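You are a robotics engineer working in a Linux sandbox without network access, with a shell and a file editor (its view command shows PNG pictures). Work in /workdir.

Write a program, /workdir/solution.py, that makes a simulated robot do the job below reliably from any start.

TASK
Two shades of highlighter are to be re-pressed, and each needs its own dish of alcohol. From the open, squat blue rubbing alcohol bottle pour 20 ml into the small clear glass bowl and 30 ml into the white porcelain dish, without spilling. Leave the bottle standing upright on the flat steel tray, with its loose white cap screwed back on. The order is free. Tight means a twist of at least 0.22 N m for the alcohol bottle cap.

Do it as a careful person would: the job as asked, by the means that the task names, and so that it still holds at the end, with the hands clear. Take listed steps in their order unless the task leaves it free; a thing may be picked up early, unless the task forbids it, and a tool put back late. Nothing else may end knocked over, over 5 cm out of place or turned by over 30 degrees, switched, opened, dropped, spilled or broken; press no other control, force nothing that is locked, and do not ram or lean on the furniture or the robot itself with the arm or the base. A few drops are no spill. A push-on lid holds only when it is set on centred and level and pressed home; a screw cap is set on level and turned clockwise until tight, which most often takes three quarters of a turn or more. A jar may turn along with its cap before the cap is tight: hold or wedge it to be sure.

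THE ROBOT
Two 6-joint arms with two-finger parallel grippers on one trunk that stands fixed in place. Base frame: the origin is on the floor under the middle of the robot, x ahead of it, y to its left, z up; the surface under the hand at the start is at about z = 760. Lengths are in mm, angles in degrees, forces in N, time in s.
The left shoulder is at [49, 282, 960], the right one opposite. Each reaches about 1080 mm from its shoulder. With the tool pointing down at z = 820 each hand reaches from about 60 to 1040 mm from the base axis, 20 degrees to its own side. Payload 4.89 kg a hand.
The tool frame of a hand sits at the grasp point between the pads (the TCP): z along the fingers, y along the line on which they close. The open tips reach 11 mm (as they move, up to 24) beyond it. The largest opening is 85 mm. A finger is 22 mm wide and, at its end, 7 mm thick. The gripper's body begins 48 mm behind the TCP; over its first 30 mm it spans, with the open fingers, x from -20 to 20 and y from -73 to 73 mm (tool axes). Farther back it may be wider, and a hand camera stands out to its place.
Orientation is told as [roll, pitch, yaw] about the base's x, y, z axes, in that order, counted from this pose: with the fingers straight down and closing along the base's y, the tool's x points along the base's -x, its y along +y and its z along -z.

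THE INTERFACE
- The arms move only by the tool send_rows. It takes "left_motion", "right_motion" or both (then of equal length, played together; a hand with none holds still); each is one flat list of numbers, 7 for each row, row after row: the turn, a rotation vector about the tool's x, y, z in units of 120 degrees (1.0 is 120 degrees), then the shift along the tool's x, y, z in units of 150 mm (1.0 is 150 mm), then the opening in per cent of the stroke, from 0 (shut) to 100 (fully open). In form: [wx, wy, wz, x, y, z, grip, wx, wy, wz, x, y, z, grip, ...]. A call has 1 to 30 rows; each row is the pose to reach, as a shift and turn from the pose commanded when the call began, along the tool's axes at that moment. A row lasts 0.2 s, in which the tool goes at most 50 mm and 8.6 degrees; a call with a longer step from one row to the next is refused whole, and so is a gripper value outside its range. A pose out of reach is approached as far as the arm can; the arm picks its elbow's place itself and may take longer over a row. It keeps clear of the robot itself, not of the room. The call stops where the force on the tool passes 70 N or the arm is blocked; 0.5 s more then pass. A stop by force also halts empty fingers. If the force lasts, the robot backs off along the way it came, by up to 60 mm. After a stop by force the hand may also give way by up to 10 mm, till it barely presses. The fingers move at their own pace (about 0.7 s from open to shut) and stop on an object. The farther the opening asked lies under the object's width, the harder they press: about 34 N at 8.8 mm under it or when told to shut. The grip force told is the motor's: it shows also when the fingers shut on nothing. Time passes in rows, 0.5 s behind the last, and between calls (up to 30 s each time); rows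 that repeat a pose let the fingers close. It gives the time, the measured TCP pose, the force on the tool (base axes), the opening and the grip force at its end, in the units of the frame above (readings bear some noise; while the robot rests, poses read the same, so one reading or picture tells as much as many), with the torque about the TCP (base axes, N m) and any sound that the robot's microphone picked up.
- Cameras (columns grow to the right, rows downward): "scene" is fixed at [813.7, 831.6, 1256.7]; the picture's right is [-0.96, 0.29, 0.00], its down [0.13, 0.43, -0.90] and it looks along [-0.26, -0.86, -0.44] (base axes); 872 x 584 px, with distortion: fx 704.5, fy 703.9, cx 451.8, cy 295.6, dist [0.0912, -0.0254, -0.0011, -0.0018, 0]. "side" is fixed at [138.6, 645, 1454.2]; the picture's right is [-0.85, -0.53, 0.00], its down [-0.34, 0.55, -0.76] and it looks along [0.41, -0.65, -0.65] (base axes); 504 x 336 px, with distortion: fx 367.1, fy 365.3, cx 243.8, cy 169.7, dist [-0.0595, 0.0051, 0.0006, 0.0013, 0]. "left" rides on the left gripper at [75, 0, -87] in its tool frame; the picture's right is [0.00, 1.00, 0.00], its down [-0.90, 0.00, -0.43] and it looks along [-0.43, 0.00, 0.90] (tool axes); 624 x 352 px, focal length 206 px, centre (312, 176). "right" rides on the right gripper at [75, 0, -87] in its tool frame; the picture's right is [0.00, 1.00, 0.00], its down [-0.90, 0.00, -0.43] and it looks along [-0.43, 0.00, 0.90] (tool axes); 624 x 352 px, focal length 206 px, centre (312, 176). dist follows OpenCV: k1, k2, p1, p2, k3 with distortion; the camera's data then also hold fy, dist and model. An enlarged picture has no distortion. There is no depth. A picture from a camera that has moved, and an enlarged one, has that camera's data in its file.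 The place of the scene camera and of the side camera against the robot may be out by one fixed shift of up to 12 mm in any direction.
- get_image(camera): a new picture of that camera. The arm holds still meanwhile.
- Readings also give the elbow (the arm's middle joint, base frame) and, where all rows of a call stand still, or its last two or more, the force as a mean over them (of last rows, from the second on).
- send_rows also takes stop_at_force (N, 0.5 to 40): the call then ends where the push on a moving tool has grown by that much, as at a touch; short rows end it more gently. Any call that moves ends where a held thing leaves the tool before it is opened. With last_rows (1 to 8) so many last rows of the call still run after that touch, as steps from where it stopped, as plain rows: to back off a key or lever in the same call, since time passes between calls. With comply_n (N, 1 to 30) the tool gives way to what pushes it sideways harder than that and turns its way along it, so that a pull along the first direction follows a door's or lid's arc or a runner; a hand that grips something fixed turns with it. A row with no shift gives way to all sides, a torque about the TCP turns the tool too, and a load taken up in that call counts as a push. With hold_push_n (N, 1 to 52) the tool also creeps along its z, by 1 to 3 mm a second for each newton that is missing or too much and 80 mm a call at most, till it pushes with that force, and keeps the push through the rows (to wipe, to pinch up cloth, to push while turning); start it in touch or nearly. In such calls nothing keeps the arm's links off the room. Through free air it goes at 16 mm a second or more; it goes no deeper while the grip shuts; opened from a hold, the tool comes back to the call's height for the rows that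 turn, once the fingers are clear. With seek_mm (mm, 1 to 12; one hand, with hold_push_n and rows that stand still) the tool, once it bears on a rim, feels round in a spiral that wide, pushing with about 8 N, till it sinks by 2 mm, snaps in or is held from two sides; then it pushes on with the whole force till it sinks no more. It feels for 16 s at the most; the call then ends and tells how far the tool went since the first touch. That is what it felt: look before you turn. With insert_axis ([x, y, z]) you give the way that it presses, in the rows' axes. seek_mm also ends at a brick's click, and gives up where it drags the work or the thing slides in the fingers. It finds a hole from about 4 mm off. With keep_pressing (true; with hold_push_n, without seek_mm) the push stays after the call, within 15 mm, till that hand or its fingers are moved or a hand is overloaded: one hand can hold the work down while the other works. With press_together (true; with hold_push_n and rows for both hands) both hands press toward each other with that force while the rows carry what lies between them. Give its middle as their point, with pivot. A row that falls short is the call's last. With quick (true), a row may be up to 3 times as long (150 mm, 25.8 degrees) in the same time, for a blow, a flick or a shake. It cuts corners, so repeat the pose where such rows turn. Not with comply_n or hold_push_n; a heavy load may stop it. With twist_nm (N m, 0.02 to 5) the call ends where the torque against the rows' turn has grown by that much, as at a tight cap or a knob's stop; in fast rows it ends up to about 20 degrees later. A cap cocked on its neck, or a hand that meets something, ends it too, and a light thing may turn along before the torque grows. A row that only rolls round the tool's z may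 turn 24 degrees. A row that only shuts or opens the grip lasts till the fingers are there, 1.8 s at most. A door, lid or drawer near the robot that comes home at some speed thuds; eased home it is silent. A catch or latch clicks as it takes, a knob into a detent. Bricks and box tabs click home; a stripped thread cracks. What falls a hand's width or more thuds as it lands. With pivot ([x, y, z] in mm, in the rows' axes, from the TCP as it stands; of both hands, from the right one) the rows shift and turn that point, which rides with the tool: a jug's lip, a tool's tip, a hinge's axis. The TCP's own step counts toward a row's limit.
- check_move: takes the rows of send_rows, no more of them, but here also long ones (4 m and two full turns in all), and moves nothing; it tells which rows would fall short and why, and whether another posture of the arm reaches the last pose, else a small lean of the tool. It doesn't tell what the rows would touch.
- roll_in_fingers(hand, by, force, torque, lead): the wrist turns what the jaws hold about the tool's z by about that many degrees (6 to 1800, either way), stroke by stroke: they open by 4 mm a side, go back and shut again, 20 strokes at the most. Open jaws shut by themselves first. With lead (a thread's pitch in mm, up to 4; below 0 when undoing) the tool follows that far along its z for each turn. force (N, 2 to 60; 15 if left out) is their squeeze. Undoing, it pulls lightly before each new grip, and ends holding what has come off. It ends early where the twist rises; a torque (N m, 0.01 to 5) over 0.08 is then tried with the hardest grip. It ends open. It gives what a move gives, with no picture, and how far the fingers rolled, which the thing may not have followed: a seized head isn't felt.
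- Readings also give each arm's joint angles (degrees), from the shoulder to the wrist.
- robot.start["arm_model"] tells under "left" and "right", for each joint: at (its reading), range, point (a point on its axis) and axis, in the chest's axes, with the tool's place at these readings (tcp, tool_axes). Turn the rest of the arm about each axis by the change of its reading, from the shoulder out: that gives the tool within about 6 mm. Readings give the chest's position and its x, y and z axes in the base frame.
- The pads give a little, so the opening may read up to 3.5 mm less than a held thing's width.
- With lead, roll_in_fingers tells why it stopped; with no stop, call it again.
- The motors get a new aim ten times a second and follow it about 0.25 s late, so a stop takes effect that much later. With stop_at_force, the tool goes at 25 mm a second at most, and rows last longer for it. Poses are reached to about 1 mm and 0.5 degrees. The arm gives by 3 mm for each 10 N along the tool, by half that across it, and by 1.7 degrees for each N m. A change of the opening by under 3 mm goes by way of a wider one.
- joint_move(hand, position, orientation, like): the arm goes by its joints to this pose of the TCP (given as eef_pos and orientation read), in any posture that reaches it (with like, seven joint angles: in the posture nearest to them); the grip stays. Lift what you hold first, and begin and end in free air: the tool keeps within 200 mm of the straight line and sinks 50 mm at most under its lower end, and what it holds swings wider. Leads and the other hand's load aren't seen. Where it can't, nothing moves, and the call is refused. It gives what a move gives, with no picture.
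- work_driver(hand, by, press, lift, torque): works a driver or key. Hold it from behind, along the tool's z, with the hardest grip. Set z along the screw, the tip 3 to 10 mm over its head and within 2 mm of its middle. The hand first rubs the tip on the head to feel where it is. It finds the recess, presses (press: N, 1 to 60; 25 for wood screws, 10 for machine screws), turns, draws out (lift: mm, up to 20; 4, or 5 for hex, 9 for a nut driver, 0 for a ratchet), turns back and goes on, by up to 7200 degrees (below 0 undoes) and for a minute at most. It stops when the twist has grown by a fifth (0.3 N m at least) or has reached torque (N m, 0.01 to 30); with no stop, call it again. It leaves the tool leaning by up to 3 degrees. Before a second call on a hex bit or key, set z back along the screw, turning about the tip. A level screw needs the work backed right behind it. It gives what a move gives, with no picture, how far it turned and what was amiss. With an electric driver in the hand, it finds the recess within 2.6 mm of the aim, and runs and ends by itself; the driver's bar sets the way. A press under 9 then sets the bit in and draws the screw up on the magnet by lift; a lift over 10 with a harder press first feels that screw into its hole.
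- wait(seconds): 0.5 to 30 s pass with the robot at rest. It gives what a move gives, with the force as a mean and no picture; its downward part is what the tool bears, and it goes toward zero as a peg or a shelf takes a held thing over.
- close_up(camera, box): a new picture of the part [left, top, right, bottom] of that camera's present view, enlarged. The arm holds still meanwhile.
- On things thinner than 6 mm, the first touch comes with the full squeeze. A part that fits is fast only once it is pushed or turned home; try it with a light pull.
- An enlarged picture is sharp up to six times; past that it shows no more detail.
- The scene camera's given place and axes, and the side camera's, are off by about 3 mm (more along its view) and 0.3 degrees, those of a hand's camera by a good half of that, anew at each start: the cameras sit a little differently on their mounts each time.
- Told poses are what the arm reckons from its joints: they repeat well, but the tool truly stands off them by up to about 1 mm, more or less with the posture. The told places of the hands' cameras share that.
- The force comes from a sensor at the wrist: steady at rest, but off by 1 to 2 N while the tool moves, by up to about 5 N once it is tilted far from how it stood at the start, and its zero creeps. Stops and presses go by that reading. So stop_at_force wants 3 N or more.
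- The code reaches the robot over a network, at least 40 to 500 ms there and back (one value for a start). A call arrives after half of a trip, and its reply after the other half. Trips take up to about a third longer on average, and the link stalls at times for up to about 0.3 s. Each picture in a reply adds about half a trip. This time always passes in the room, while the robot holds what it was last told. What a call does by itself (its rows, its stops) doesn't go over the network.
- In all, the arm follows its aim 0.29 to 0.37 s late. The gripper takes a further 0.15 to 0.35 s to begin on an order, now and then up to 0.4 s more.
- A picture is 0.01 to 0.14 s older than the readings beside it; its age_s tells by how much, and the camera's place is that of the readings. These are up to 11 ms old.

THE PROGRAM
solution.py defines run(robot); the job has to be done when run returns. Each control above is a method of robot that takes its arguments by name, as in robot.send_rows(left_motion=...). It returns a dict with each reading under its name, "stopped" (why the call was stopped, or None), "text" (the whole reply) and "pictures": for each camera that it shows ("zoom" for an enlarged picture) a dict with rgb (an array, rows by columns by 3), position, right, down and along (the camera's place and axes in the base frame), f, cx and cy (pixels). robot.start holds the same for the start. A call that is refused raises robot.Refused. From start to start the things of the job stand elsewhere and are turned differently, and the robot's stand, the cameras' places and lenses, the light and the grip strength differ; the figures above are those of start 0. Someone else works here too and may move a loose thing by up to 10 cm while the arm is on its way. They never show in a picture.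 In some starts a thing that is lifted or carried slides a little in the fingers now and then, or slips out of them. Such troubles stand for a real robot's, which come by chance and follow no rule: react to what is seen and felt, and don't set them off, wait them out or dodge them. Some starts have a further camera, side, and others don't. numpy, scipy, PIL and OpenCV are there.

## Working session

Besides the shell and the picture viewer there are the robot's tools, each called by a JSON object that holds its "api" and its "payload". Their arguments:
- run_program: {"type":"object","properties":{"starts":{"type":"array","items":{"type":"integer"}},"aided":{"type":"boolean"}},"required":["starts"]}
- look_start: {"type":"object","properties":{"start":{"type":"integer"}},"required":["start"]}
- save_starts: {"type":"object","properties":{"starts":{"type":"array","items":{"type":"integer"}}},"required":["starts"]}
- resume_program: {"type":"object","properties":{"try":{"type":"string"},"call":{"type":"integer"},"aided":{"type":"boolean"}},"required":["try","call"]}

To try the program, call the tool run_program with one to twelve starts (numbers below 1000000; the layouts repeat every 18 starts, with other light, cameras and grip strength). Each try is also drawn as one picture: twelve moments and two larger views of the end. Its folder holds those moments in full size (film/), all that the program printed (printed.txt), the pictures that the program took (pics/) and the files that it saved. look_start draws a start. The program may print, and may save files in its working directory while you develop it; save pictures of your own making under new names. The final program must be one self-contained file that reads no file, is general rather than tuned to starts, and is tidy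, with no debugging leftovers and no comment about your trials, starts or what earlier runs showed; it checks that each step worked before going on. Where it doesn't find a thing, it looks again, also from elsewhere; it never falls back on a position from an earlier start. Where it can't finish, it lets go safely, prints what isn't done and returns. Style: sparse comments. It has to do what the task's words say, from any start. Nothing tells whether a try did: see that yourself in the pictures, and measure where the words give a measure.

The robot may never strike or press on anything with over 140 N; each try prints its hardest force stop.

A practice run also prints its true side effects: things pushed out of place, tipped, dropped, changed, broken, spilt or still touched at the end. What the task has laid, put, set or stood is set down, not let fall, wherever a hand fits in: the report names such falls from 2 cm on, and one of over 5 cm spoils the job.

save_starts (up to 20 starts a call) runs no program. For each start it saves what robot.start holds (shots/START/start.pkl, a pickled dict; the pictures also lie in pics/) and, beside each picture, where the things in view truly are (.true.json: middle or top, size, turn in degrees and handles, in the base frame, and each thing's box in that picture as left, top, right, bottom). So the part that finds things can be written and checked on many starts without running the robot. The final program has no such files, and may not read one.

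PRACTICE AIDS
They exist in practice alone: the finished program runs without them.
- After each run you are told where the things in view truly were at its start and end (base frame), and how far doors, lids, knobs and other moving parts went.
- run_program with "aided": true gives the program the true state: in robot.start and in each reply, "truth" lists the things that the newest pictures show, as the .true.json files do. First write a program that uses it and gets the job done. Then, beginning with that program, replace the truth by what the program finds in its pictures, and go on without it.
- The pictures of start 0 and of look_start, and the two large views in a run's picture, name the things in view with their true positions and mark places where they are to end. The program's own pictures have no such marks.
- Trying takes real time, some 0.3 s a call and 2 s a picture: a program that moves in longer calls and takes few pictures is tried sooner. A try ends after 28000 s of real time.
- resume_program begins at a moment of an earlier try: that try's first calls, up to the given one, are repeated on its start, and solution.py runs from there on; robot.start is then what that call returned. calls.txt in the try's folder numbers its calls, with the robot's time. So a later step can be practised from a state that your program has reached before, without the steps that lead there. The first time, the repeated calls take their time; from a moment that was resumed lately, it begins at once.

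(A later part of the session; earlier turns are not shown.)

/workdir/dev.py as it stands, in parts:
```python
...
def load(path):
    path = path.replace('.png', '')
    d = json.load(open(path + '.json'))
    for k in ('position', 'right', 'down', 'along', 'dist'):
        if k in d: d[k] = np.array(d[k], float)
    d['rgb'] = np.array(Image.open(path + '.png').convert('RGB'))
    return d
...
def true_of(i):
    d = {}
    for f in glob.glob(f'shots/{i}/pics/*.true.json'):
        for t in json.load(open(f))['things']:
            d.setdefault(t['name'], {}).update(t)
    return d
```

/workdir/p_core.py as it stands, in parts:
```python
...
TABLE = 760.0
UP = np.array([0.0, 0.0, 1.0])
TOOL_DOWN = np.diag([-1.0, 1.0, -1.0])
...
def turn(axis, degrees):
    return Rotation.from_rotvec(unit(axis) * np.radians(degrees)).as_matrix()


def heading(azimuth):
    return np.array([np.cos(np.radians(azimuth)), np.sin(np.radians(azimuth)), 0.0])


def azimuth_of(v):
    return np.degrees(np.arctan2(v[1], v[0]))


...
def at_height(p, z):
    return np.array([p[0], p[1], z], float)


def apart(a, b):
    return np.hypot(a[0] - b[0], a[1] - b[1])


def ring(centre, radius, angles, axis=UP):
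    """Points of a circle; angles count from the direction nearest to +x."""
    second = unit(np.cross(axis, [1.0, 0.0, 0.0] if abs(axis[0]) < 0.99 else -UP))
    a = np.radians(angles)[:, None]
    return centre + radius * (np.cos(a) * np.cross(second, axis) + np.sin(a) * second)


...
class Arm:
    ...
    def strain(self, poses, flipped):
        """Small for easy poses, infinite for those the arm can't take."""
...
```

View /workdir/tmp/a.png

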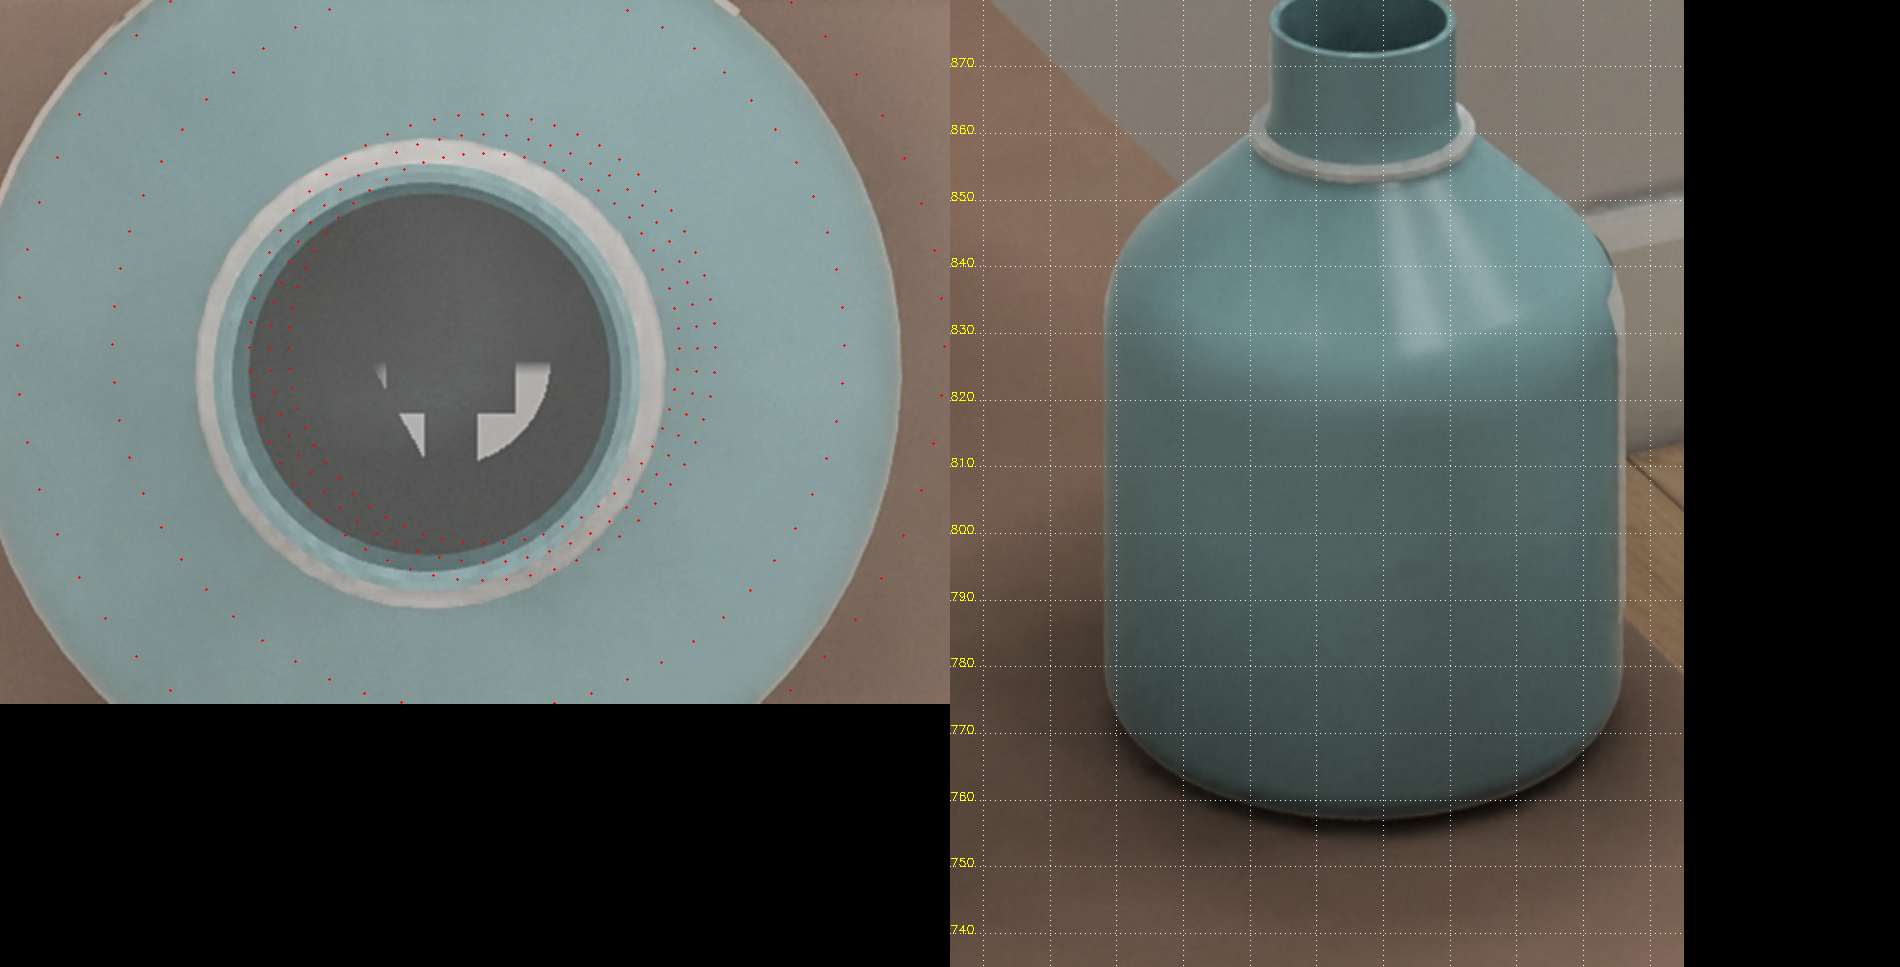

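```bash
cd /workdir; cat > p_things.py <<'EOF'


# ---------------------------------------------------------------- the things

Vessel = namedtuple("Vessel", "name radius top dose floor")
DISH = Vessel("dish", radius=39.5, top=TABLE + 31, dose=30.0, floor=TABLE + 18)
BOWL = Vessel("bowl", radius=31.0, top=TABLE + 39, dose=20.0, floor=TABLE + 28)

BOTTLE_HEIGHT, BOTTLE_RADIUS, MOUTH_RADIUS = 103.0, 38.4, 12.7
BOTTLE_DEPTHS = [0, 16, 18, 36, 43, 100, 103]
BOTTLE_RADII = [14, 14, 17, 34.5, 38.4, 38.4, 35]
CAP_HEIGHT, CAP_RADIUS = 16.0, 17.0
TRAY_SIZE, TRAY_RIM = np.array([170.0, 110.0]), TABLE + 9
EOF
cat > p_plan.py <<'EOF'


# ---------------------------------------------------------------- planning

GRASP_HEIGHT, GRASP_PITCH, GRASP_SHORT = 49.0, 15.0, 3.0
CARRY = TABLE + 185  # height of the mouth on the way
LOOK_TILT, READY_TILT, FULL_TILT = 60.0, 75.0, 97.0

# The bottle in the hand: its mouth and its axes (ahead, left, up) in the tool frame.
Hold = namedtuple("Hold", "mouth axes")
Stance = namedtuple("Stance", "azimuth lean cost")


def plain_hold():
    axes = turn([0, 1, 0], GRASP_PITCH) @ np.array([[0.0, 0, 1], [0, -1, 0], [1, 0, 0]])
    return Hold(axes @ [GRASP_SHORT, 0, BOTTLE_HEIGHT - GRASP_HEIGHT], axes)


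def hand_outline():
    """Points on the open hand and the wrist, in the tool frame."""
    corners = [(11, 45, 14), (11, 50, -20), (14, 68, -26), (14, 73, -50), (14, 73, -92)]
    finger = np.concatenate([np.linspace(a, b, 5) for a, b in zip(corners, corners[1:])])
    parts = [finger * [x, y, 1] for x in (-1, 1) for y in (-1, 1)]
    parts.append([(x, y, z) for x, z in ((-55, -84), (-55, -121), (87, -84), (96, -107))
                  for y in (-20, 20)])
    for radius, z in ((38, -102), (38, -150), (38, -195), (58, -242)):
        parts.append(ring(np.array([0, 0, z]), radius, np.arange(0, 360, 30)))
    return np.concatenate(parts)


HAND = hand_outline()
BOTTLE = np.concatenate([
    ring(-depth * UP, np.interp(depth, BOTTLE_DEPTHS, BOTTLE_RADII), np.arange(0, 360, 15))
    for depth in np.linspace(0, BOTTLE_HEIGHT, 24)])


def upright_pose(hold, mouth, azimuth):
    r = turn(UP, azimuth) @ hold.axes.T
    return mouth - r @ hold.mouth, r


def tilted_pose(hold, lip, stance, tilt):
    way = heading(stance.azimuth + stance.lean)
    tip = turn(np.cross(UP, way), tilt)
    r = tip @ turn(UP, stance.azimuth) @ hold.axes.T
    return lip - tip @ way * MOUTH_RADIUS - r @ hold.mouth, r


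def load_points(hold, pose):
    p, r = pose
    return p + np.concatenate([HAND, hold.mouth + BOTTLE @ hold.axes.T]) @ r.T


def lip_height(hold, stance, tilt, vessel, floor):
    """The lowest lip that keeps hand and bottle over the vessel's rim and over the floor."""
    points = load_points(hold, tilted_pose(hold, np.zeros(3), stance, tilt))
    near = np.hypot(points[:, 0], points[:, 1]) < vessel.radius + 12
    return (np.where(near, max(vessel.top, floor), floor) + 6 - points[:, 2]).max()


def way_to_look(hold, place, stance):
    """From upright at carrying height to a tilt at which the hand's camera sees the vessel."""
    poses = []
    for tilt in np.linspace(0, LOOK_TILT, 13):
        left = 1 - tilt / LOOK_TILT
        height = max(lip_height(hold, stance, tilt, BOWL, TABLE + 62), CARRY - tilt)
        lip = at_height(place, height) - (15 + 60 * left) * heading(stance.azimuth)
        poses.append(tilted_pose(hold, lip, stance, tilt))
    return poses


def pouring_lip(hold, place, stance, vessel):
    return at_height(place, max(lip_height(hold, stance, t, vessel, vessel.floor)
                                for t in (READY_TILT, FULL_TILT)))


def azimuths_toward(arm, place):
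    return azimuth_of(place[:2] - arm.base[:2]) + np.arange(-64, 65, 8)


def best_stance(arm, hold, place, vessel, crowding):
    best = None
    for lean in (60, -60, 70, -70, 80, -80, 90, -90):
        height = pouring_lip(hold, place, Stance(0, lean, 0), vessel)[2]
        lip = at_height(place, height)
        for azimuth in azimuths_toward(arm, place):
            stance = Stance(azimuth, lean, 0)
            poses = [tilted_pose(hold, lip, stance, t) for t in (READY_TILT, FULL_TILT)]
            cost = arm.strain(poses, True) + (height - vessel.top) / 10
            if np.isfinite(cost):
                cost += crowding(load_points(hold, poses[0]), place, vessel.radius + 12)
            if cost < (best.cost if best else np.inf):
                if np.isfinite(arm.strain(way_to_look(hold, place, stance), True)):
                    best = Stance(azimuth, lean, cost)
    return best


def hover_pose(hold, place, azimuth):
    """Where the open hand looks at the standing bottle."""
    return upright_pose(hold, at_height(place, TABLE + BOTTLE_HEIGHT + 45) - 80 * heading(azimuth), azimuth)


def best_side(arm, hold, place, crowding):
    """The stance from which to take the bottle at a place, or to leave it there."""
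    best = None
    for azimuth in azimuths_toward(arm, place):
        poses = [upright_pose(hold, at_height(place, z), azimuth) for z in (TABLE + BOTTLE_HEIGHT, CARRY)]
        hover = hover_pose(hold, place, azimuth)
        cost = arm.strain(poses + [hover], True)
        if np.isfinite(cost):
            p, r = poses[0]
            swept = np.concatenate([p + (hover[0] - p) * s + HAND @ r.T for s in (0, 0.25, 0.5)])
            cost += crowding(swept, place, BOTTLE_RADIUS + 10)
        if cost < (best.cost if best else np.inf):
            best = Stance(azimuth, 0, cost)
    return best


def down_pose(p, azimuth):
    """Fingers straight down, the camera on the side of that azimuth."""
    return np.asarray(p, float), turn(UP, azimuth + 180) @ TOOL_DOWN
EOF
cat > d_aid.py <<'EOF'


import pickle
def truth(r, name):
    return np.array([t for t in r['truth'] if t['name'] == name and 'centre' in t][0]['centre'])
def brief(a, tag=''):
    r, n = a.reply, a.name
    print(tag, r['t'], n, r[n+'_eef_pos'], r[n+'_orientation'], 'F', r[n+'_force'], 'T', r[n+'_wrist_torque'], 'w', r[n+'_gripper_width'], r[n+'_gripper_force'], r[n+'_joint angles'], r['stopped'], [l for l in r['text'].split('\n') if not l.startswith(('left_','right_','chest','t:')) and 'allow' not in l])
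LOG = []
def keep(robot, tag, pic, arm=None, **kw):
    LOG.append(dict(tag=tag, pic={k: v for k, v in pic.items()}, pose=arm.pose if arm else None, arm=arm.name if arm else None, **kw))
    return pic
def dump(): pickle.dump(LOG, open('log.pkl', 'wb'))
def crowd_from(things):
    def crowding(points, place, radius):
        cost = 0
        for c, r, top in things:
            if apart(c, place) < 10: continue
            hit = (np.hypot(points[:, 0] - c[0], points[:, 1] - c[1]) < r + 10) & (points[:, 2] < top + 8)
            cost += 10 * hit.any()
        return cost
    return crowding
def plan_all(arms, P, crowding):
    hold = plain_hold(); out = []
    for a in arms:
        o = arms[1 - arms.index(a)]
        st = dict(grasp=best_side(a, hold, P['bottle'], crowding), dish=best_stance(a, hold, P['dish'], DISH, crowding),
                  bowl=best_stance(a, hold, P['bowl'], BOWL, crowding), tray=best_side(a, hold, P['tray'], crowding))
        cost = sum(s.cost if s else np.inf for s in st.values())
        out.append((cost, a, o, st))
    return out
EOF
cat > tmp/t1.py <<'EOF'
import sys; sys.path.insert(0,'.')
from dev import *
exec(''.join(open(f).read() for f in ('p_core.py','p_things.py','p_plan.py','d_aid.py')))
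import time, types
print(plain_hold())
for i in range(18):
    rb=types.SimpleNamespace(start=pickle.load(open(f'shots/{i}/start.pkl','rb')))
    T=true_of(i); g=lambda n: np.array(T[n].get('centre',T[n].get('top')))
    P=dict(bottle=g('rubbing alcohol bottle'),dish=g('porcelain mixing dish'),bowl=g('small glass bowl'),tray=g('drying tray')); P['cap']=P['bowl']-[385,219,13]
    arms=[Arm(rb,'left'),Arm(rb,'right')]; t=time.time()
    res=plan_all(arms,P,crowd_from([(P['dish'],40,791),(P['cap'],17,776),(P['cap']+[290,-225,0],22,818)]))
    for c,a,o,st in res:
        print(i,a.name[0],'%.1f'%c,{k:(None if s is None else (int(s.azimuth),s.lean,round(float(s.cost),1))) for k,s in st.items()}, [int(pouring_lip(plain_hold(),P[v.name],st[v.name],v)[2]) for v in (DISH,BOWL) if st[v.name]],'%.1fs'%(time.time()-t))
EOF
python3 tmp/t1.py
```

```text
Hold(mouth=array([ 52.94,   0.  , -11.08]), axes=array([[ 0.26,  0.  ,  0.97],
       [ 0.  , -1.  ,  0.  ],
       [ 0.97,  0.  , -0.26]]))
0 l 11.4 {'grasp': (-28, 0, 0.3), 'dish': (-88, -60, 5.1), 'bowl': (-46, -60, 5.2), 'tray': (19, 0, 0.8)} [840, 848] 0.2s
0 r 14.7 {'grasp': (15, 0, 0.9), 'dish': (-19, -60, 5.6), 'bowl': (36, 90, 8.1), 'tray': (46, 0, 0.1)} [840, 868] 0.2s
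1 l 14.3 {'grasp': (-11, 0, 0.3), 'dish': (-69, -80, 6.8), 'bowl': (-40, -70, 5.4), 'tray': (34, 0, 1.8)} [854, 850] 0.2s
1 r 16.1 {'grasp': (37, 0, 0.1), 'dish': (27, 60, 5.1), 'bowl': (32, 90, 10.7), 'tray': (53, 0, 0.2)} [840, 868] 0.2s
2 l 11.5 {'grasp': (-22, 0, 0.1), 'dish': (-83, -60, 5.3), 'bowl': (-41, -70, 5.4), 'tray': (32, 0, 0.7)} [840, 850] 0.2s
2 r 16.3 {'grasp': (34, 0, 0.1), 'dish': (-42, -60, 5.1), 'bowl': (32, 90, 10.5), 'tray': (49, 0, 0.6)} [840, 868] 0.2s
3 l 11.3 {'grasp': (-27, 0, 0.1), 'dish': (-83, -60, 5.1), 'bowl': (-41, -70, 5.4), 'tray': (11, 0, 0.7)} [840, 850] 0.2s
3 r 16.2 {'grasp': (11, 0, 0.3), 'dish': (-22, -60, 5.2), 'bowl': (32, 90, 10.6), 'tray': (44, 0, 0.1)} [840, 868] 0.2s
4 l 12.1 {'grasp': (-39, 0, 0.1), 'dish': (-89, -60, 5.2), 'bowl': (-52, -60, 5.3), 'tray': (10, 0, 1.6)} [840, 848] 0.2s
4 r 13.1 {'grasp': (2, 0, 1.4), 'dish': (-28, -60, 5.6), 'bowl': (47, 70, 6.0), 'tray': (49, 0, 0.1)} [840, 850] 0.2s
5 l 13.9 {'grasp': (-23, 0, 1.0), 'dish': (-99, -60, 5.1), 'bowl': (-58, -60, 5.2), 'tray': (16, 0, 2.6)} [840, 848] 0.2s
5 r 13.2 {'grasp': (23, 0, 1.0), 'dish': (-9, 60, 6.9), 'bowl': (64, 60, 5.2), 'tray': (54, 0, 0.1)} [840, 848] 0.2s
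6 l 13.1 {'grasp': (-21, 0, 0.8), 'dish': (-94, -60, 5.1), 'bowl': (-57, -60, 5.2), 'tray': (29, 0, 2.0)} [840, 848] 0.2s
6 r 13.2 {'grasp': (21, 0, 0.8), 'dish': (-2, 60, 6.9), 'bowl': (54, 70, 5.4), 'tray': (53, 0, 0.1)} [840, 850] 0.2s
7 l 12.8 {'grasp': (-7, 0, 0.5), 'dish': (-89, -60, 5.1), 'bowl': (-54, -60, 5.2), 'tray': (-49, 0, 2.0)} [840, 848] 0.2s
7 r 11.3 {'grasp': (40, 0, 0.1), 'dish': (-26, -60, 5.6), 'bowl': (57, 70, 5.4), 'tray': (58, 0, 0.2)} [840, 850] 0.2s
8 l 13.7 {'grasp': (-36, 0, 0.1), 'dish': (-56, -90, 8.0), 'bowl': (-50, -70, 5.4), 'tray': (-14, 0, 0.3)} [862, 850] 0.2s
8 r 10.7 {'grasp': (15, 0, 0.1), 'dish': (-50, -60, 5.2), 'bowl': (50, 70, 5.4), 'tray': (38, 0, 0.1)} [840, 850] 0.2s
9 l 12.5 {'grasp': (-49, 0, 0.1), 'dish': (-90, -70, 6.2), 'bowl': (-58, -60, 5.2), 'tray': (-22, 0, 1.1)} [847, 848] 0.2s
9 r 14.4 {'grasp': (-22, 0, 1.4), 'dish': (-47, 60, 6.9), 'bowl': (64, 60, 5.2), 'tray': (23, 0, 0.9)} [840, 848] 0.2s
10 l inf {'grasp': (-36, 0, 0.1), 'dish': None, 'bowl': (-47, -70, 5.4), 'tray': (26, 0, 1.3)} [850] 0.2s
10 r 11.0 {'grasp': (17, 0, 0.1), 'dish': (22, 60, 5.2), 'bowl': (53, 70, 5.5), 'tray': (50, 0, 0.2)} [840, 850] 0.2s
11 l 11.0 {'grasp': (-19, 0, 0.2), 'dish': (-70, -60, 5.1), 'bowl': (-38, -70, 5.3), 'tray': (5, 0, 0.3)} [840, 850] 0.2s
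11 r inf {'grasp': (37, 0, 0.1), 'dish': (63, 60, 5.1), 'bowl': None, 'tray': (42, 0, 0.1)} [840] 0.2s
12 l 14.2 {'grasp': (-16, 0, 0.1), 'dish': (-73, -70, 6.6), 'bowl': (-53, -60, 5.3), 'tray': (22, 0, 2.2)} [847, 848] 0.2s
12 r 11.3 {'grasp': (37, 0, 0.1), 'dish': (-46, -60, 5.2), 'bowl': (47, 70, 6.0), 'tray': (53, 0, 0.1)} [840, 850] 0.2s
13 l 14.0 {'grasp': (-53, 0, 0.1), 'dish': (-73, -80, 6.8), 'bowl': (-60, -60, 5.3), 'tray': (1, 0, 1.9)} [854, 848] 0.2s
13 r 12.8 {'grasp': (-23, 0, 2.2), 'dish': (-48, -60, 5.2), 'bowl': (60, 60, 5.3), 'tray': (51, 0, 0.1)} [840, 848] 0.2s
14 l 13.2 {'grasp': (-34, 0, 0.1), 'dish': (-83, -60, 5.4), 'bowl': (-24, -90, 7.6), 'tray': (-24, 0, 0.1)} [840, 868] 0.2s
14 r 12.9 {'grasp': (16, 0, 0.1), 'dish': (35, 60, 5.1), 'bowl': (24, 90, 7.6), 'tray': (32, 0, 0.1)} [840, 868] 0.2s
15 l 11.8 {'grasp': (-31, 0, 0.1), 'dish': (-92, -60, 5.5), 'bowl': (-43, -70, 5.4), 'tray': (31, 0, 0.7)} [840, 850] 0.2s
15 r 14.5 {'grasp': (0, 0, 0.7), 'dish': (-44, -60, 5.6), 'bowl': (30, 90, 7.6), 'tray': (49, 0, 0.5)} [840, 868] 0.2s
16 l 12.4 {'grasp': (-28, 0, 0.1), 'dish': (-76, -70, 6.2), 'bowl': (-41, -70, 5.4), 'tray': (25, 0, 0.7)} [847, 850] 0.2s
16 r 16.8 {'grasp': (30, 0, 0.1), 'dish': (30, 60, 5.1), 'bowl': (32, 90, 10.5), 'tray': (57, 0, 1.1)} [840, 868] 0.2s
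17 l 14.6 {'grasp': (-23, 0, 0.8), 'dish': (-78, -80, 6.8), 'bowl': (-55, -60, 5.1), 'tray': (35, 0, 1.9)} [854, 848] 0.2s
17 r 12.1 {'grasp': (21, 0, 1.0), 'dish': (-52, -60, 5.6), 'bowl': (67, 60, 5.3), 'tray': (53, 0, 0.2)} [840, 848] 0.2s
```

```bash
cd /workdir && ls && cat p_core.py
```

```text
base.py
d_aid.py
dev.py
e1.py
e2.py
e3.py
e4.py
e5.py
e6.py
kin.py
lib0.py
mont.py
p_core.py
p_plan.py
p_things.py
pics
runs
shots
solution.py
start0
tmp
"""Pour two measures of alcohol, screw the cap on and stand the bottle on the tray."""

from collections import namedtuple

import cv2
import numpy as np
from scipy import ndimage
from scipy.optimize import brentq, least_squares
from scipy.spatial.transform import Rotation

# Lengths in mm, angles in degrees, volumes in ml.
TABLE = 760.0
UP = np.array([0.0, 0.0, 1.0])
TOOL_DOWN = np.diag([-1.0, 1.0, -1.0])
CAMERA_AT = np.array([75.0, 0.0, -87.0])
CAMERA_PITCH = 25.5


class Trouble(Exception):
    pass


# ---------------------------------------------------------------- geometry

def unit(v):
    v = np.asarray(v, float)
    return v / np.maximum(np.linalg.norm(v, axis=-1, keepdims=True), 1e-9)


def turn(axis, degrees):
    return Rotation.from_rotvec(unit(axis) * np.radians(degrees)).as_matrix()


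def heading(azimuth):
    return np.array([np.cos(np.radians(azimuth)), np.sin(np.radians(azimuth)), 0.0])


def azimuth_of(v):
    return np.degrees(np.arctan2(v[1], v[0]))


def angle_between(a, b):
    return np.degrees(np.arccos(np.clip(unit(a) @ unit(b), -1, 1)))


def at_height(p, z):
    return np.array([p[0], p[1], z], float)


def apart(a, b):
    return np.hypot(a[0] - b[0], a[1] - b[1])


def ring(centre, radius, angles, axis=UP):
    """Points of a circle; angles count from the direction nearest to +x."""
    second = unit(np.cross(axis, [1.0, 0.0, 0.0] if abs(axis[0]) < 0.99 else -UP))
    a = np.radians(angles)[:, None]
    return centre + radius * (np.cos(a) * np.cross(second, axis) + np.sin(a) * second)


def straight(start, end, mm, degrees):
    (p0, r0), (p1, r1) = start, end
    swing = Rotation.from_matrix(r1 @ r0.T).as_rotvec()
    steps = max(np.linalg.norm(p1 - p0) / mm, np.degrees(np.linalg.norm(swing)) / degrees, 1)
    n = int(np.ceil(steps - 1e-9))
    return [(p0 + (p1 - p0) * s, Rotation.from_rotvec(swing * s).as_matrix() @ r0)
            for s in np.arange(1, n + 1) / n]


# ---------------------------------------------------------------- arms

class Arm:
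    def __init__(self, robot, name):
        self.robot, self.name = robot, name
        self.side = 1 if name == "left" else -1
        model = robot.start["arm_model"][name]
        points, axes = np.array(model["point"]), np.array(model["axis"])
        self.base = np.array(robot.start["chest position"]) + points[0]
        self.upper = np.linalg.norm(np.cross(points[3] - points[1], axes[1]))
        self.fore = np.linalg.norm(np.cross(points[4] - points[3], axes[1]))
        self.offset = abs((points[5] - points[0]) @ axes[1])
        self.wrist = abs((points[6] - points[5]) @ axes[5])
        self.hand = (np.array(model["tcp"]) - points[5]) @ np.array(model["tool_axes"])[2]
        self.limits = np.array(model["range"])[[0, 1, 3, 4, 5, 6]]
        self.reply = robot.start
        self.aim = self.pose
        self.grip = min(100.0, self.width / 0.85)

    def reading(self, key):
        return np.array(self.reply[f"{self.name}_{key}"], float)

    @property
    def pose(self):
        turned = Rotation.from_euler("xyz", self.reading("orientation"), degrees=True)
        return self.reading("eef_pos"), turned.as_matrix() @ TOOL_DOWN

    @property
    def width(self):
        return float(self.reading("gripper_width"))

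    @property
    def flipped(self):
        return self.reading("joint angles")[5] < 0

    def joints(self, p, r, flipped):
        """Elbow-up joint angles for poses, and the reach that is left."""
        def dot(a, b):
            return (a * b).sum(-1)

        x, z = r[..., 0], r[..., 2]
        sign = -1 if flipped else 1
        centre = p - self.hand * z - self.base
        out = np.maximum(np.hypot(centre[..., 0], centre[..., 1]), self.offset + 1e-6)
        pan = np.arctan2(centre[..., 1], centre[..., 0]) + self.side * np.arcsin(self.offset / out)
        ahead = np.stack([np.cos(pan), np.sin(pan), 0 * pan], -1)
        across = np.cross(UP, ahead)
        link = sign * unit(np.cross(z, across))
        knee = centre - self.wrist * link
        far, high = dot(knee, ahead), knee[..., 2]
        a, b = self.upper, self.fore
        elbow = np.arccos(np.clip((far ** 2 + high ** 2 - a * a - b * b) / (2 * a * b), -1, 1))
        lift = np.arctan2(far, high) - np.arctan2(b * np.sin(elbow), a + b * np.cos(elbow))
        pitch = lift + elbow + np.pi / 2 - np.arctan2(dot(link, ahead), link[..., 2])
        low = np.radians(self.limits[3].mean()) - np.pi
        pitch = (pitch - low) % (2 * np.pi) + low
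        yaw = sign * np.arccos(np.clip(-self.side * dot(z, across), -1, 1))
        roll = self.side * np.arctan2(dot(np.cross(link, x), z), -dot(link, x))
        angles = np.degrees(np.stack([-self.side * pan, lift, elbow, pitch, yaw, roll], -1))
        return angles, a + b - np.hypot(far, high)

    def strain(self, poses, flipped):
        """Small for easy poses, infinite for those the arm can't take."""
        q, spare = self.joints(np.array([p for p, _ in poses]), np.array([r for _, r in poses]), flipped)
        room = np.minimum(q - self.limits[:, 0], self.limits[:, 1] - q)
        bend = np.abs(np.abs(q[:, 4]) - 90).max()
        if spare.min() < 4 or room.min() < 5 or bend > 68 or q[:, 2].max() > 152:
            return np.inf
        return (bend / 45) ** 2 + 20 / spare.min() + max(q[:, 2].max() - 135, 0) / 10

    def play(self, poses, grip=None, **options):
        """Run through the poses; returns why it stopped, or None."""
        if grip is not None:
            self.grip = grip
        for first in range(0, len(poses), 30):
            part = poses[first:first + 30]
            origin, axes = self.aim
            rows = []
            for p, r in part:
                rows += list(Rotation.from_matrix(axes.T @ r).as_rotvec(degrees=True) / 120)
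                rows += list(axes.T @ (p - origin) / 150) + [self.grip]
            motion = {f"{self.name}_motion": [float(v) for v in rows]}
            self.reply = self.robot.send_rows(**motion, **options)
            short = "out of reach" in self.reply["text"]
            self.aim = part[-1]
            if self.reply["stopped"] or short or "hold_push_n" in options:
                self.aim = self.pose
            if self.reply["stopped"] or short:
                return self.reply["stopped"] or "out of reach"
        return None

    def go(self, p, r=None, mm=40.0, degrees=8.0, rest=0, **options):
        end = (np.asarray(p, float), self.aim[1] if r is None else r)
        return self.play(straight(self.aim, end, mm, degrees) + [end] * rest, **options)

    def shift(self, by, **options):
        return self.go(self.aim[0] + by, **options)

    def travel(self, p, r=None, **options):
        why = self.go(p, r, **options)
        if why:
            raise Trouble(f"the {self.name} arm was stopped: {why}")

    def trim(self, p, r):
        """Take out what is left between a pose and the measured one."""
        self.aim = self.pose
        return self.go(p, r, rest=1)

    def fingers(self, opening):
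        self.play([self.aim] * 3, grip=float(np.clip(opening / 0.85, 0, 100)))

    def repose(self, p, r, flipped):
        q, _ = self.joints(p, r, flipped)
        angles = Rotation.from_matrix(r @ TOOL_DOWN).as_euler("xyz", degrees=True)
        self.reply = self.robot.joint_move(
            hand=self.name, position=p.tolist(), orientation=angles.tolist(),
            like=np.insert(q, 2, 0.0).tolist())
        self.aim = self.pose

    def picture(self):
        return self.robot.get_image(camera=self.name)["pictures"][self.name]

    def close_up(self, points, margin=1.15):
        """An enlarged picture that holds the points."""
        view = self.robot.start["pictures"][self.name]
        size = np.array(view["rgb"].shape[1::-1])
        p, r = self.pose
        lens = r @ turn([0, 1, 0], -CAMERA_PITCH)
        seen = project(dict(view, position=p + r @ CAMERA_AT, right=lens[:, 1],
                            down=-lens[:, 0], along=lens[:, 2]), points)
        low, high = np.clip(seen.min(0), 0, size), np.clip(seen.max(0), 0, size)
        half = size / 2 * np.clip(margin * ((high - low) / size).max(), 1 / 6, 1)
        middle = np.clip((low + high) / 2, half, size - half)
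        box = [int(round(v)) for v in (*(middle - half), *(middle + half))]
        return self.robot.close_up(camera=self.name, box=box)["pictures"]["zoom"]


# ---------------------------------------------------------------- pictures

def project(pic, points):
    v = np.asarray(points, float) - pic["position"]
    depth = np.maximum(v @ pic["along"], 1e-3)
    x, y = v @ pic["right"] / depth, v @ pic["down"] / depth
    if "dist" in pic:
        k1, k2, p1, p2, k3 = pic["dist"]
        s = np.minimum(x * x + y * y, 1.0)
        gain = 1 + s * (k1 + s * (k2 + s * k3))
        x, y = (x * gain + 2 * p1 * x * y + p2 * (s + 2 * x * x),
                y * gain + 2 * p2 * x * y + p1 * (s + 2 * y * y))
    return np.stack([pic["cx"] + pic["f"] * x, pic["cy"] + pic.get("fy", pic["f"]) * y], -1) - 0.5


def sample(image, pixels):
    """Image values at the pixels; NaN outside the picture."""
    pixels = np.clip(pixels, -9, 9999).astype(np.float32)
    flat = pixels.reshape(-1, pixels.shape[-2], 2)
    values = cv2.remap(image.astype(np.float32), flat[..., 0], flat[..., 1], cv2.INTER_LINEAR,
                       borderMode=cv2.BORDER_CONSTANT, borderValue=(np.nan,) * 3)
    return values.reshape(pixels.shape[:-1] + image.shape[2:])


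def log_colour(pic, blur=0.8):
    return np.log(cv2.GaussianBlur(pic["rgb"].astype(np.float32), (0, 0), blur) + 8)
```

```bash
cd /workdir && cat p_things.py p_plan.py d_aid.py dev.py mont.py; nproc; free -g
```

```text
# ---------------------------------------------------------------- the things

Vessel = namedtuple("Vessel", "name radius top dose floor")
DISH = Vessel("dish", radius=39.5, top=TABLE + 31, dose=30.0, floor=TABLE + 18)
BOWL = Vessel("bowl", radius=31.0, top=TABLE + 39, dose=20.0, floor=TABLE + 28)

BOTTLE_HEIGHT, BOTTLE_RADIUS, MOUTH_RADIUS = 103.0, 38.4, 12.7
BOTTLE_DEPTHS = [0, 16, 18, 36, 43, 100, 103]
BOTTLE_RADII = [14, 14, 17, 34.5, 38.4, 38.4, 35]
CAP_HEIGHT, CAP_RADIUS = 16.0, 17.0
TRAY_SIZE, TRAY_RIM = np.array([170.0, 110.0]), TABLE + 9


# ---------------------------------------------------------------- planning

GRASP_HEIGHT, GRASP_PITCH, GRASP_SHORT = 49.0, 15.0, 3.0
CARRY = TABLE + 185  # height of the mouth on the way
LOOK_TILT, READY_TILT, FULL_TILT = 60.0, 75.0, 97.0

# The bottle in the hand: its mouth and its axes (ahead, left, up) in the tool frame.
Hold = namedtuple("Hold", "mouth axes")
Stance = namedtuple("Stance", "azimuth lean cost")


def plain_hold():
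    axes = turn([0, 1, 0], GRASP_PITCH) @ np.array([[0.0, 0, 1], [0, -1, 0], [1, 0, 0]])
    return Hold(axes @ [GRASP_SHORT, 0, BOTTLE_HEIGHT - GRASP_HEIGHT], axes)


def hand_outline():
    """Points on the open hand and the wrist, in the tool frame."""
    corners = [(11, 45, 14), (11, 50, -20), (14, 68, -26), (14, 73, -50), (14, 73, -92)]
    finger = np.concatenate([np.linspace(a, b, 5) for a, b in zip(corners, corners[1:])])
    parts = [finger * [x, y, 1] for x in (-1, 1) for y in (-1, 1)]
    parts.append([(x, y, z) for x, z in ((-55, -84), (-55, -121), (87, -84), (96, -107))
                  for y in (-20, 20)])
    for radius, z in ((38, -102), (38, -150), (38, -195), (58, -242)):
        parts.append(ring(np.array([0, 0, z]), radius, np.arange(0, 360, 30)))
    return np.concatenate(parts)


HAND = hand_outline()
BOTTLE = np.concatenate([
    ring(-depth * UP, np.interp(depth, BOTTLE_DEPTHS, BOTTLE_RADII), np.arange(0, 360, 15))
    for depth in np.linspace(0, BOTTLE_HEIGHT, 24)])


def upright_pose(hold, mouth, azimuth):
    r = turn(UP, azimuth) @ hold.axes.T
    return mouth - r @ hold.mouth, r


def tilted_pose(hold, lip, stance, tilt):
    way = heading(stance.azimuth + stance.lean)
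    tip = turn(np.cross(UP, way), tilt)
    r = tip @ turn(UP, stance.azimuth) @ hold.axes.T
    return lip - tip @ way * MOUTH_RADIUS - r @ hold.mouth, r


def load_points(hold, pose):
    p, r = pose
    return p + np.concatenate([HAND, hold.mouth + BOTTLE @ hold.axes.T]) @ r.T


def lip_height(hold, stance, tilt, vessel, floor):
    """The lowest lip that keeps hand and bottle over the vessel's rim and over the floor."""
    points = load_points(hold, tilted_pose(hold, np.zeros(3), stance, tilt))
    near = np.hypot(points[:, 0], points[:, 1]) < vessel.radius + 12
    return (np.where(near, max(vessel.top, floor), floor) + 6 - points[:, 2]).max()


def way_to_look(hold, place, stance):
    """From upright at carrying height to a tilt at which the hand's camera sees the vessel."""
    poses = []
    for tilt in np.linspace(0, LOOK_TILT, 13):
        left = 1 - tilt / LOOK_TILT
        height = max(lip_height(hold, stance, tilt, BOWL, TABLE + 62), CARRY - tilt)
        lip = at_height(place, height) - (15 + 60 * left) * heading(stance.azimuth)
        poses.append(tilted_pose(hold, lip, stance, tilt))
    return poses


def pouring_lip(hold, place, stance, vessel):
    return at_height(place, max(lip_height(hold, stance, t, vessel, vessel.floor)
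                                for t in (READY_TILT, FULL_TILT)))


def azimuths_toward(arm, place):
    return azimuth_of(place[:2] - arm.base[:2]) + np.arange(-64, 65, 8)


def best_stance(arm, hold, place, vessel, crowding):
    best = None
    for lean in (60, -60, 70, -70, 80, -80, 90, -90):
        height = pouring_lip(hold, place, Stance(0, lean, 0), vessel)[2]
        lip = at_height(place, height)
        for azimuth in azimuths_toward(arm, place):
            stance = Stance(azimuth, lean, 0)
            poses = [tilted_pose(hold, lip, stance, t) for t in (READY_TILT, FULL_TILT)]
            cost = arm.strain(poses, True) + (height - vessel.top) / 10
            if np.isfinite(cost):
                cost += crowding(load_points(hold, poses[0]), place, vessel.radius + 12)
            if cost < (best.cost if best else np.inf):
                if np.isfinite(arm.strain(way_to_look(hold, place, stance), True)):
                    best = Stance(azimuth, lean, cost)
    return best


def hover_pose(hold, place, azimuth):
    """Where the open hand looks at the standing bottle."""
    return upright_pose(hold, at_height(place, TABLE + BOTTLE_HEIGHT + 45) - 80 * heading(azimuth), azimuth)


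def best_side(arm, hold, place, crowding):
    """The stance from which to take the bottle at a place, or to leave it there."""
    best = None
    for azimuth in azimuths_toward(arm, place):
        poses = [upright_pose(hold, at_height(place, z), azimuth) for z in (TABLE + BOTTLE_HEIGHT, CARRY)]
        hover = hover_pose(hold, place, azimuth)
        cost = arm.strain(poses + [hover], True)
        if np.isfinite(cost):
            p, r = poses[0]
            swept = np.concatenate([p + (hover[0] - p) * s + HAND @ r.T for s in (0, 0.25, 0.5)])
            cost += crowding(swept, place, BOTTLE_RADIUS + 10)
        if cost < (best.cost if best else np.inf):
            best = Stance(azimuth, 0, cost)
    return best


def down_pose(p, azimuth):
    """Fingers straight down, the camera on the side of that azimuth."""
    return np.asarray(p, float), turn(UP, azimuth + 180) @ TOOL_DOWN


import pickle
def truth(r, name):
    return np.array([t for t in r['truth'] if t['name'] == name and 'centre' in t][0]['centre'])
def brief(a, tag=''):
    r, n = a.reply, a.name
    print(tag, r['t'], n, r[n+'_eef_pos'], r[n+'_orientation'], 'F', r[n+'_force'], 'T', r[n+'_wrist_torque'], 'w', r[n+'_gripper_width'], r[n+'_gripper_force'], r[n+'_joint angles'], r['stopped'], [l for l in r['text'].split('\n') if not l.startswith(('left_','right_','chest','t:')) and 'allow' not in l])
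LOG = []
def keep(robot, tag, pic, arm=None, **kw):
    LOG.append(dict(tag=tag, pic={k: v for k, v in pic.items()}, pose=arm.pose if arm else None, arm=arm.name if arm else None, **kw))
    return pic
def dump(): pickle.dump(LOG, open('log.pkl', 'wb'))
def crowd_from(things):
    def crowding(points, place, radius):
        cost = 0
        for c, r, top in things:
            if apart(c, place) < 10: continue
            hit = (np.hypot(points[:, 0] - c[0], points[:, 1] - c[1]) < r + 10) & (points[:, 2] < top + 8)
            cost += 10 * hit.any()
        return cost
    return crowding
def plan_all(arms, P, crowding):
    hold = plain_hold(); out = []
    for a in arms:
        o = arms[1 - arms.index(a)]
        st = dict(grasp=best_side(a, hold, P['bottle'], crowding), dish=best_stance(a, hold, P['dish'], DISH, crowding),
                  bowl=best_stance(a, hold, P['bowl'], BOWL, crowding), tray=best_side(a, hold, P['tray'], crowding))
        cost = sum(s.cost if s else np.inf for s in st.values())
        out.append((cost, a, o, st))
    return out
import json, glob, pickle, numpy as np, cv2
from PIL import Image
np.set_printoptions(precision=2, suppress=True, linewidth=200)
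def load(path):
    path = path.replace('.png', '')
    d = json.load(open(path + '.json'))
    for k in ('position', 'right', 'down', 'along', 'dist'):
        if k in d: d[k] = np.array(d[k], float)
    d['rgb'] = np.array(Image.open(path + '.png').convert('RGB'))
    return d
def save(img, name='tmp/a.png', scale=1):
    img = np.clip(img, 0, 255).astype(np.uint8)
    if scale != 1: img = cv2.resize(img, None, fx=scale, fy=scale, interpolation=cv2.INTER_CUBIC)
    Image.fromarray(img).save(name)
def tile(ims, cols):
    ims = [np.dstack([i] * 3) if i.ndim == 2 else i for i in ims]
    H = max(i.shape[0] for i in ims); W = max(i.shape[1] for i in ims)
    M = np.zeros((H * ((len(ims) + cols - 1) // cols), W * cols, 3), np.uint8)
    for k, i in enumerate(ims): M[k // cols * H:k // cols * H + i.shape[0], k % cols * W:k % cols * W + i.shape[1]] = np.clip(i, 0, 255)
    return M
def true_of(i):
    d = {}
    for f in glob.glob(f'shots/{i}/pics/*.true.json'):
        for t in json.load(open(f))['things']:
            d.setdefault(t['name'], {}).update(t)
    return d
import sys
from PIL import Image, ImageDraw
def mont(files, out, cols=2, w=None, crop=None):
    ims=[Image.open(f).convert('RGB') for f in files]
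    if crop: ims=[im.crop(crop) for im in ims]
    if w: ims=[im.resize((w,int(im.height*w/im.width)),Image.LANCZOS) for im in ims]
    W=max(i.width for i in ims);H=max(i.height for i in ims)
    M=Image.new('RGB',(W*cols,H*((len(ims)+cols-1)//cols)))
    for k,im in enumerate(ims):
        ImageDraw.Draw(im).text((2,2),'/'.join(files[k].split('/')[-3::2]),fill=(255,255,0))
        M.paste(im,((k%cols)*W,(k//cols)*H))
    M.save(out)
if __name__=='__main__':
    mont(sys.argv[4:],sys.argv[1],int(sys.argv[2]),int(sys.argv[3]) or None)
2
               total        used        free      shared  buff/cache   available
Mem:               3           0           3           0           0           3
Swap:              0           0           0
```

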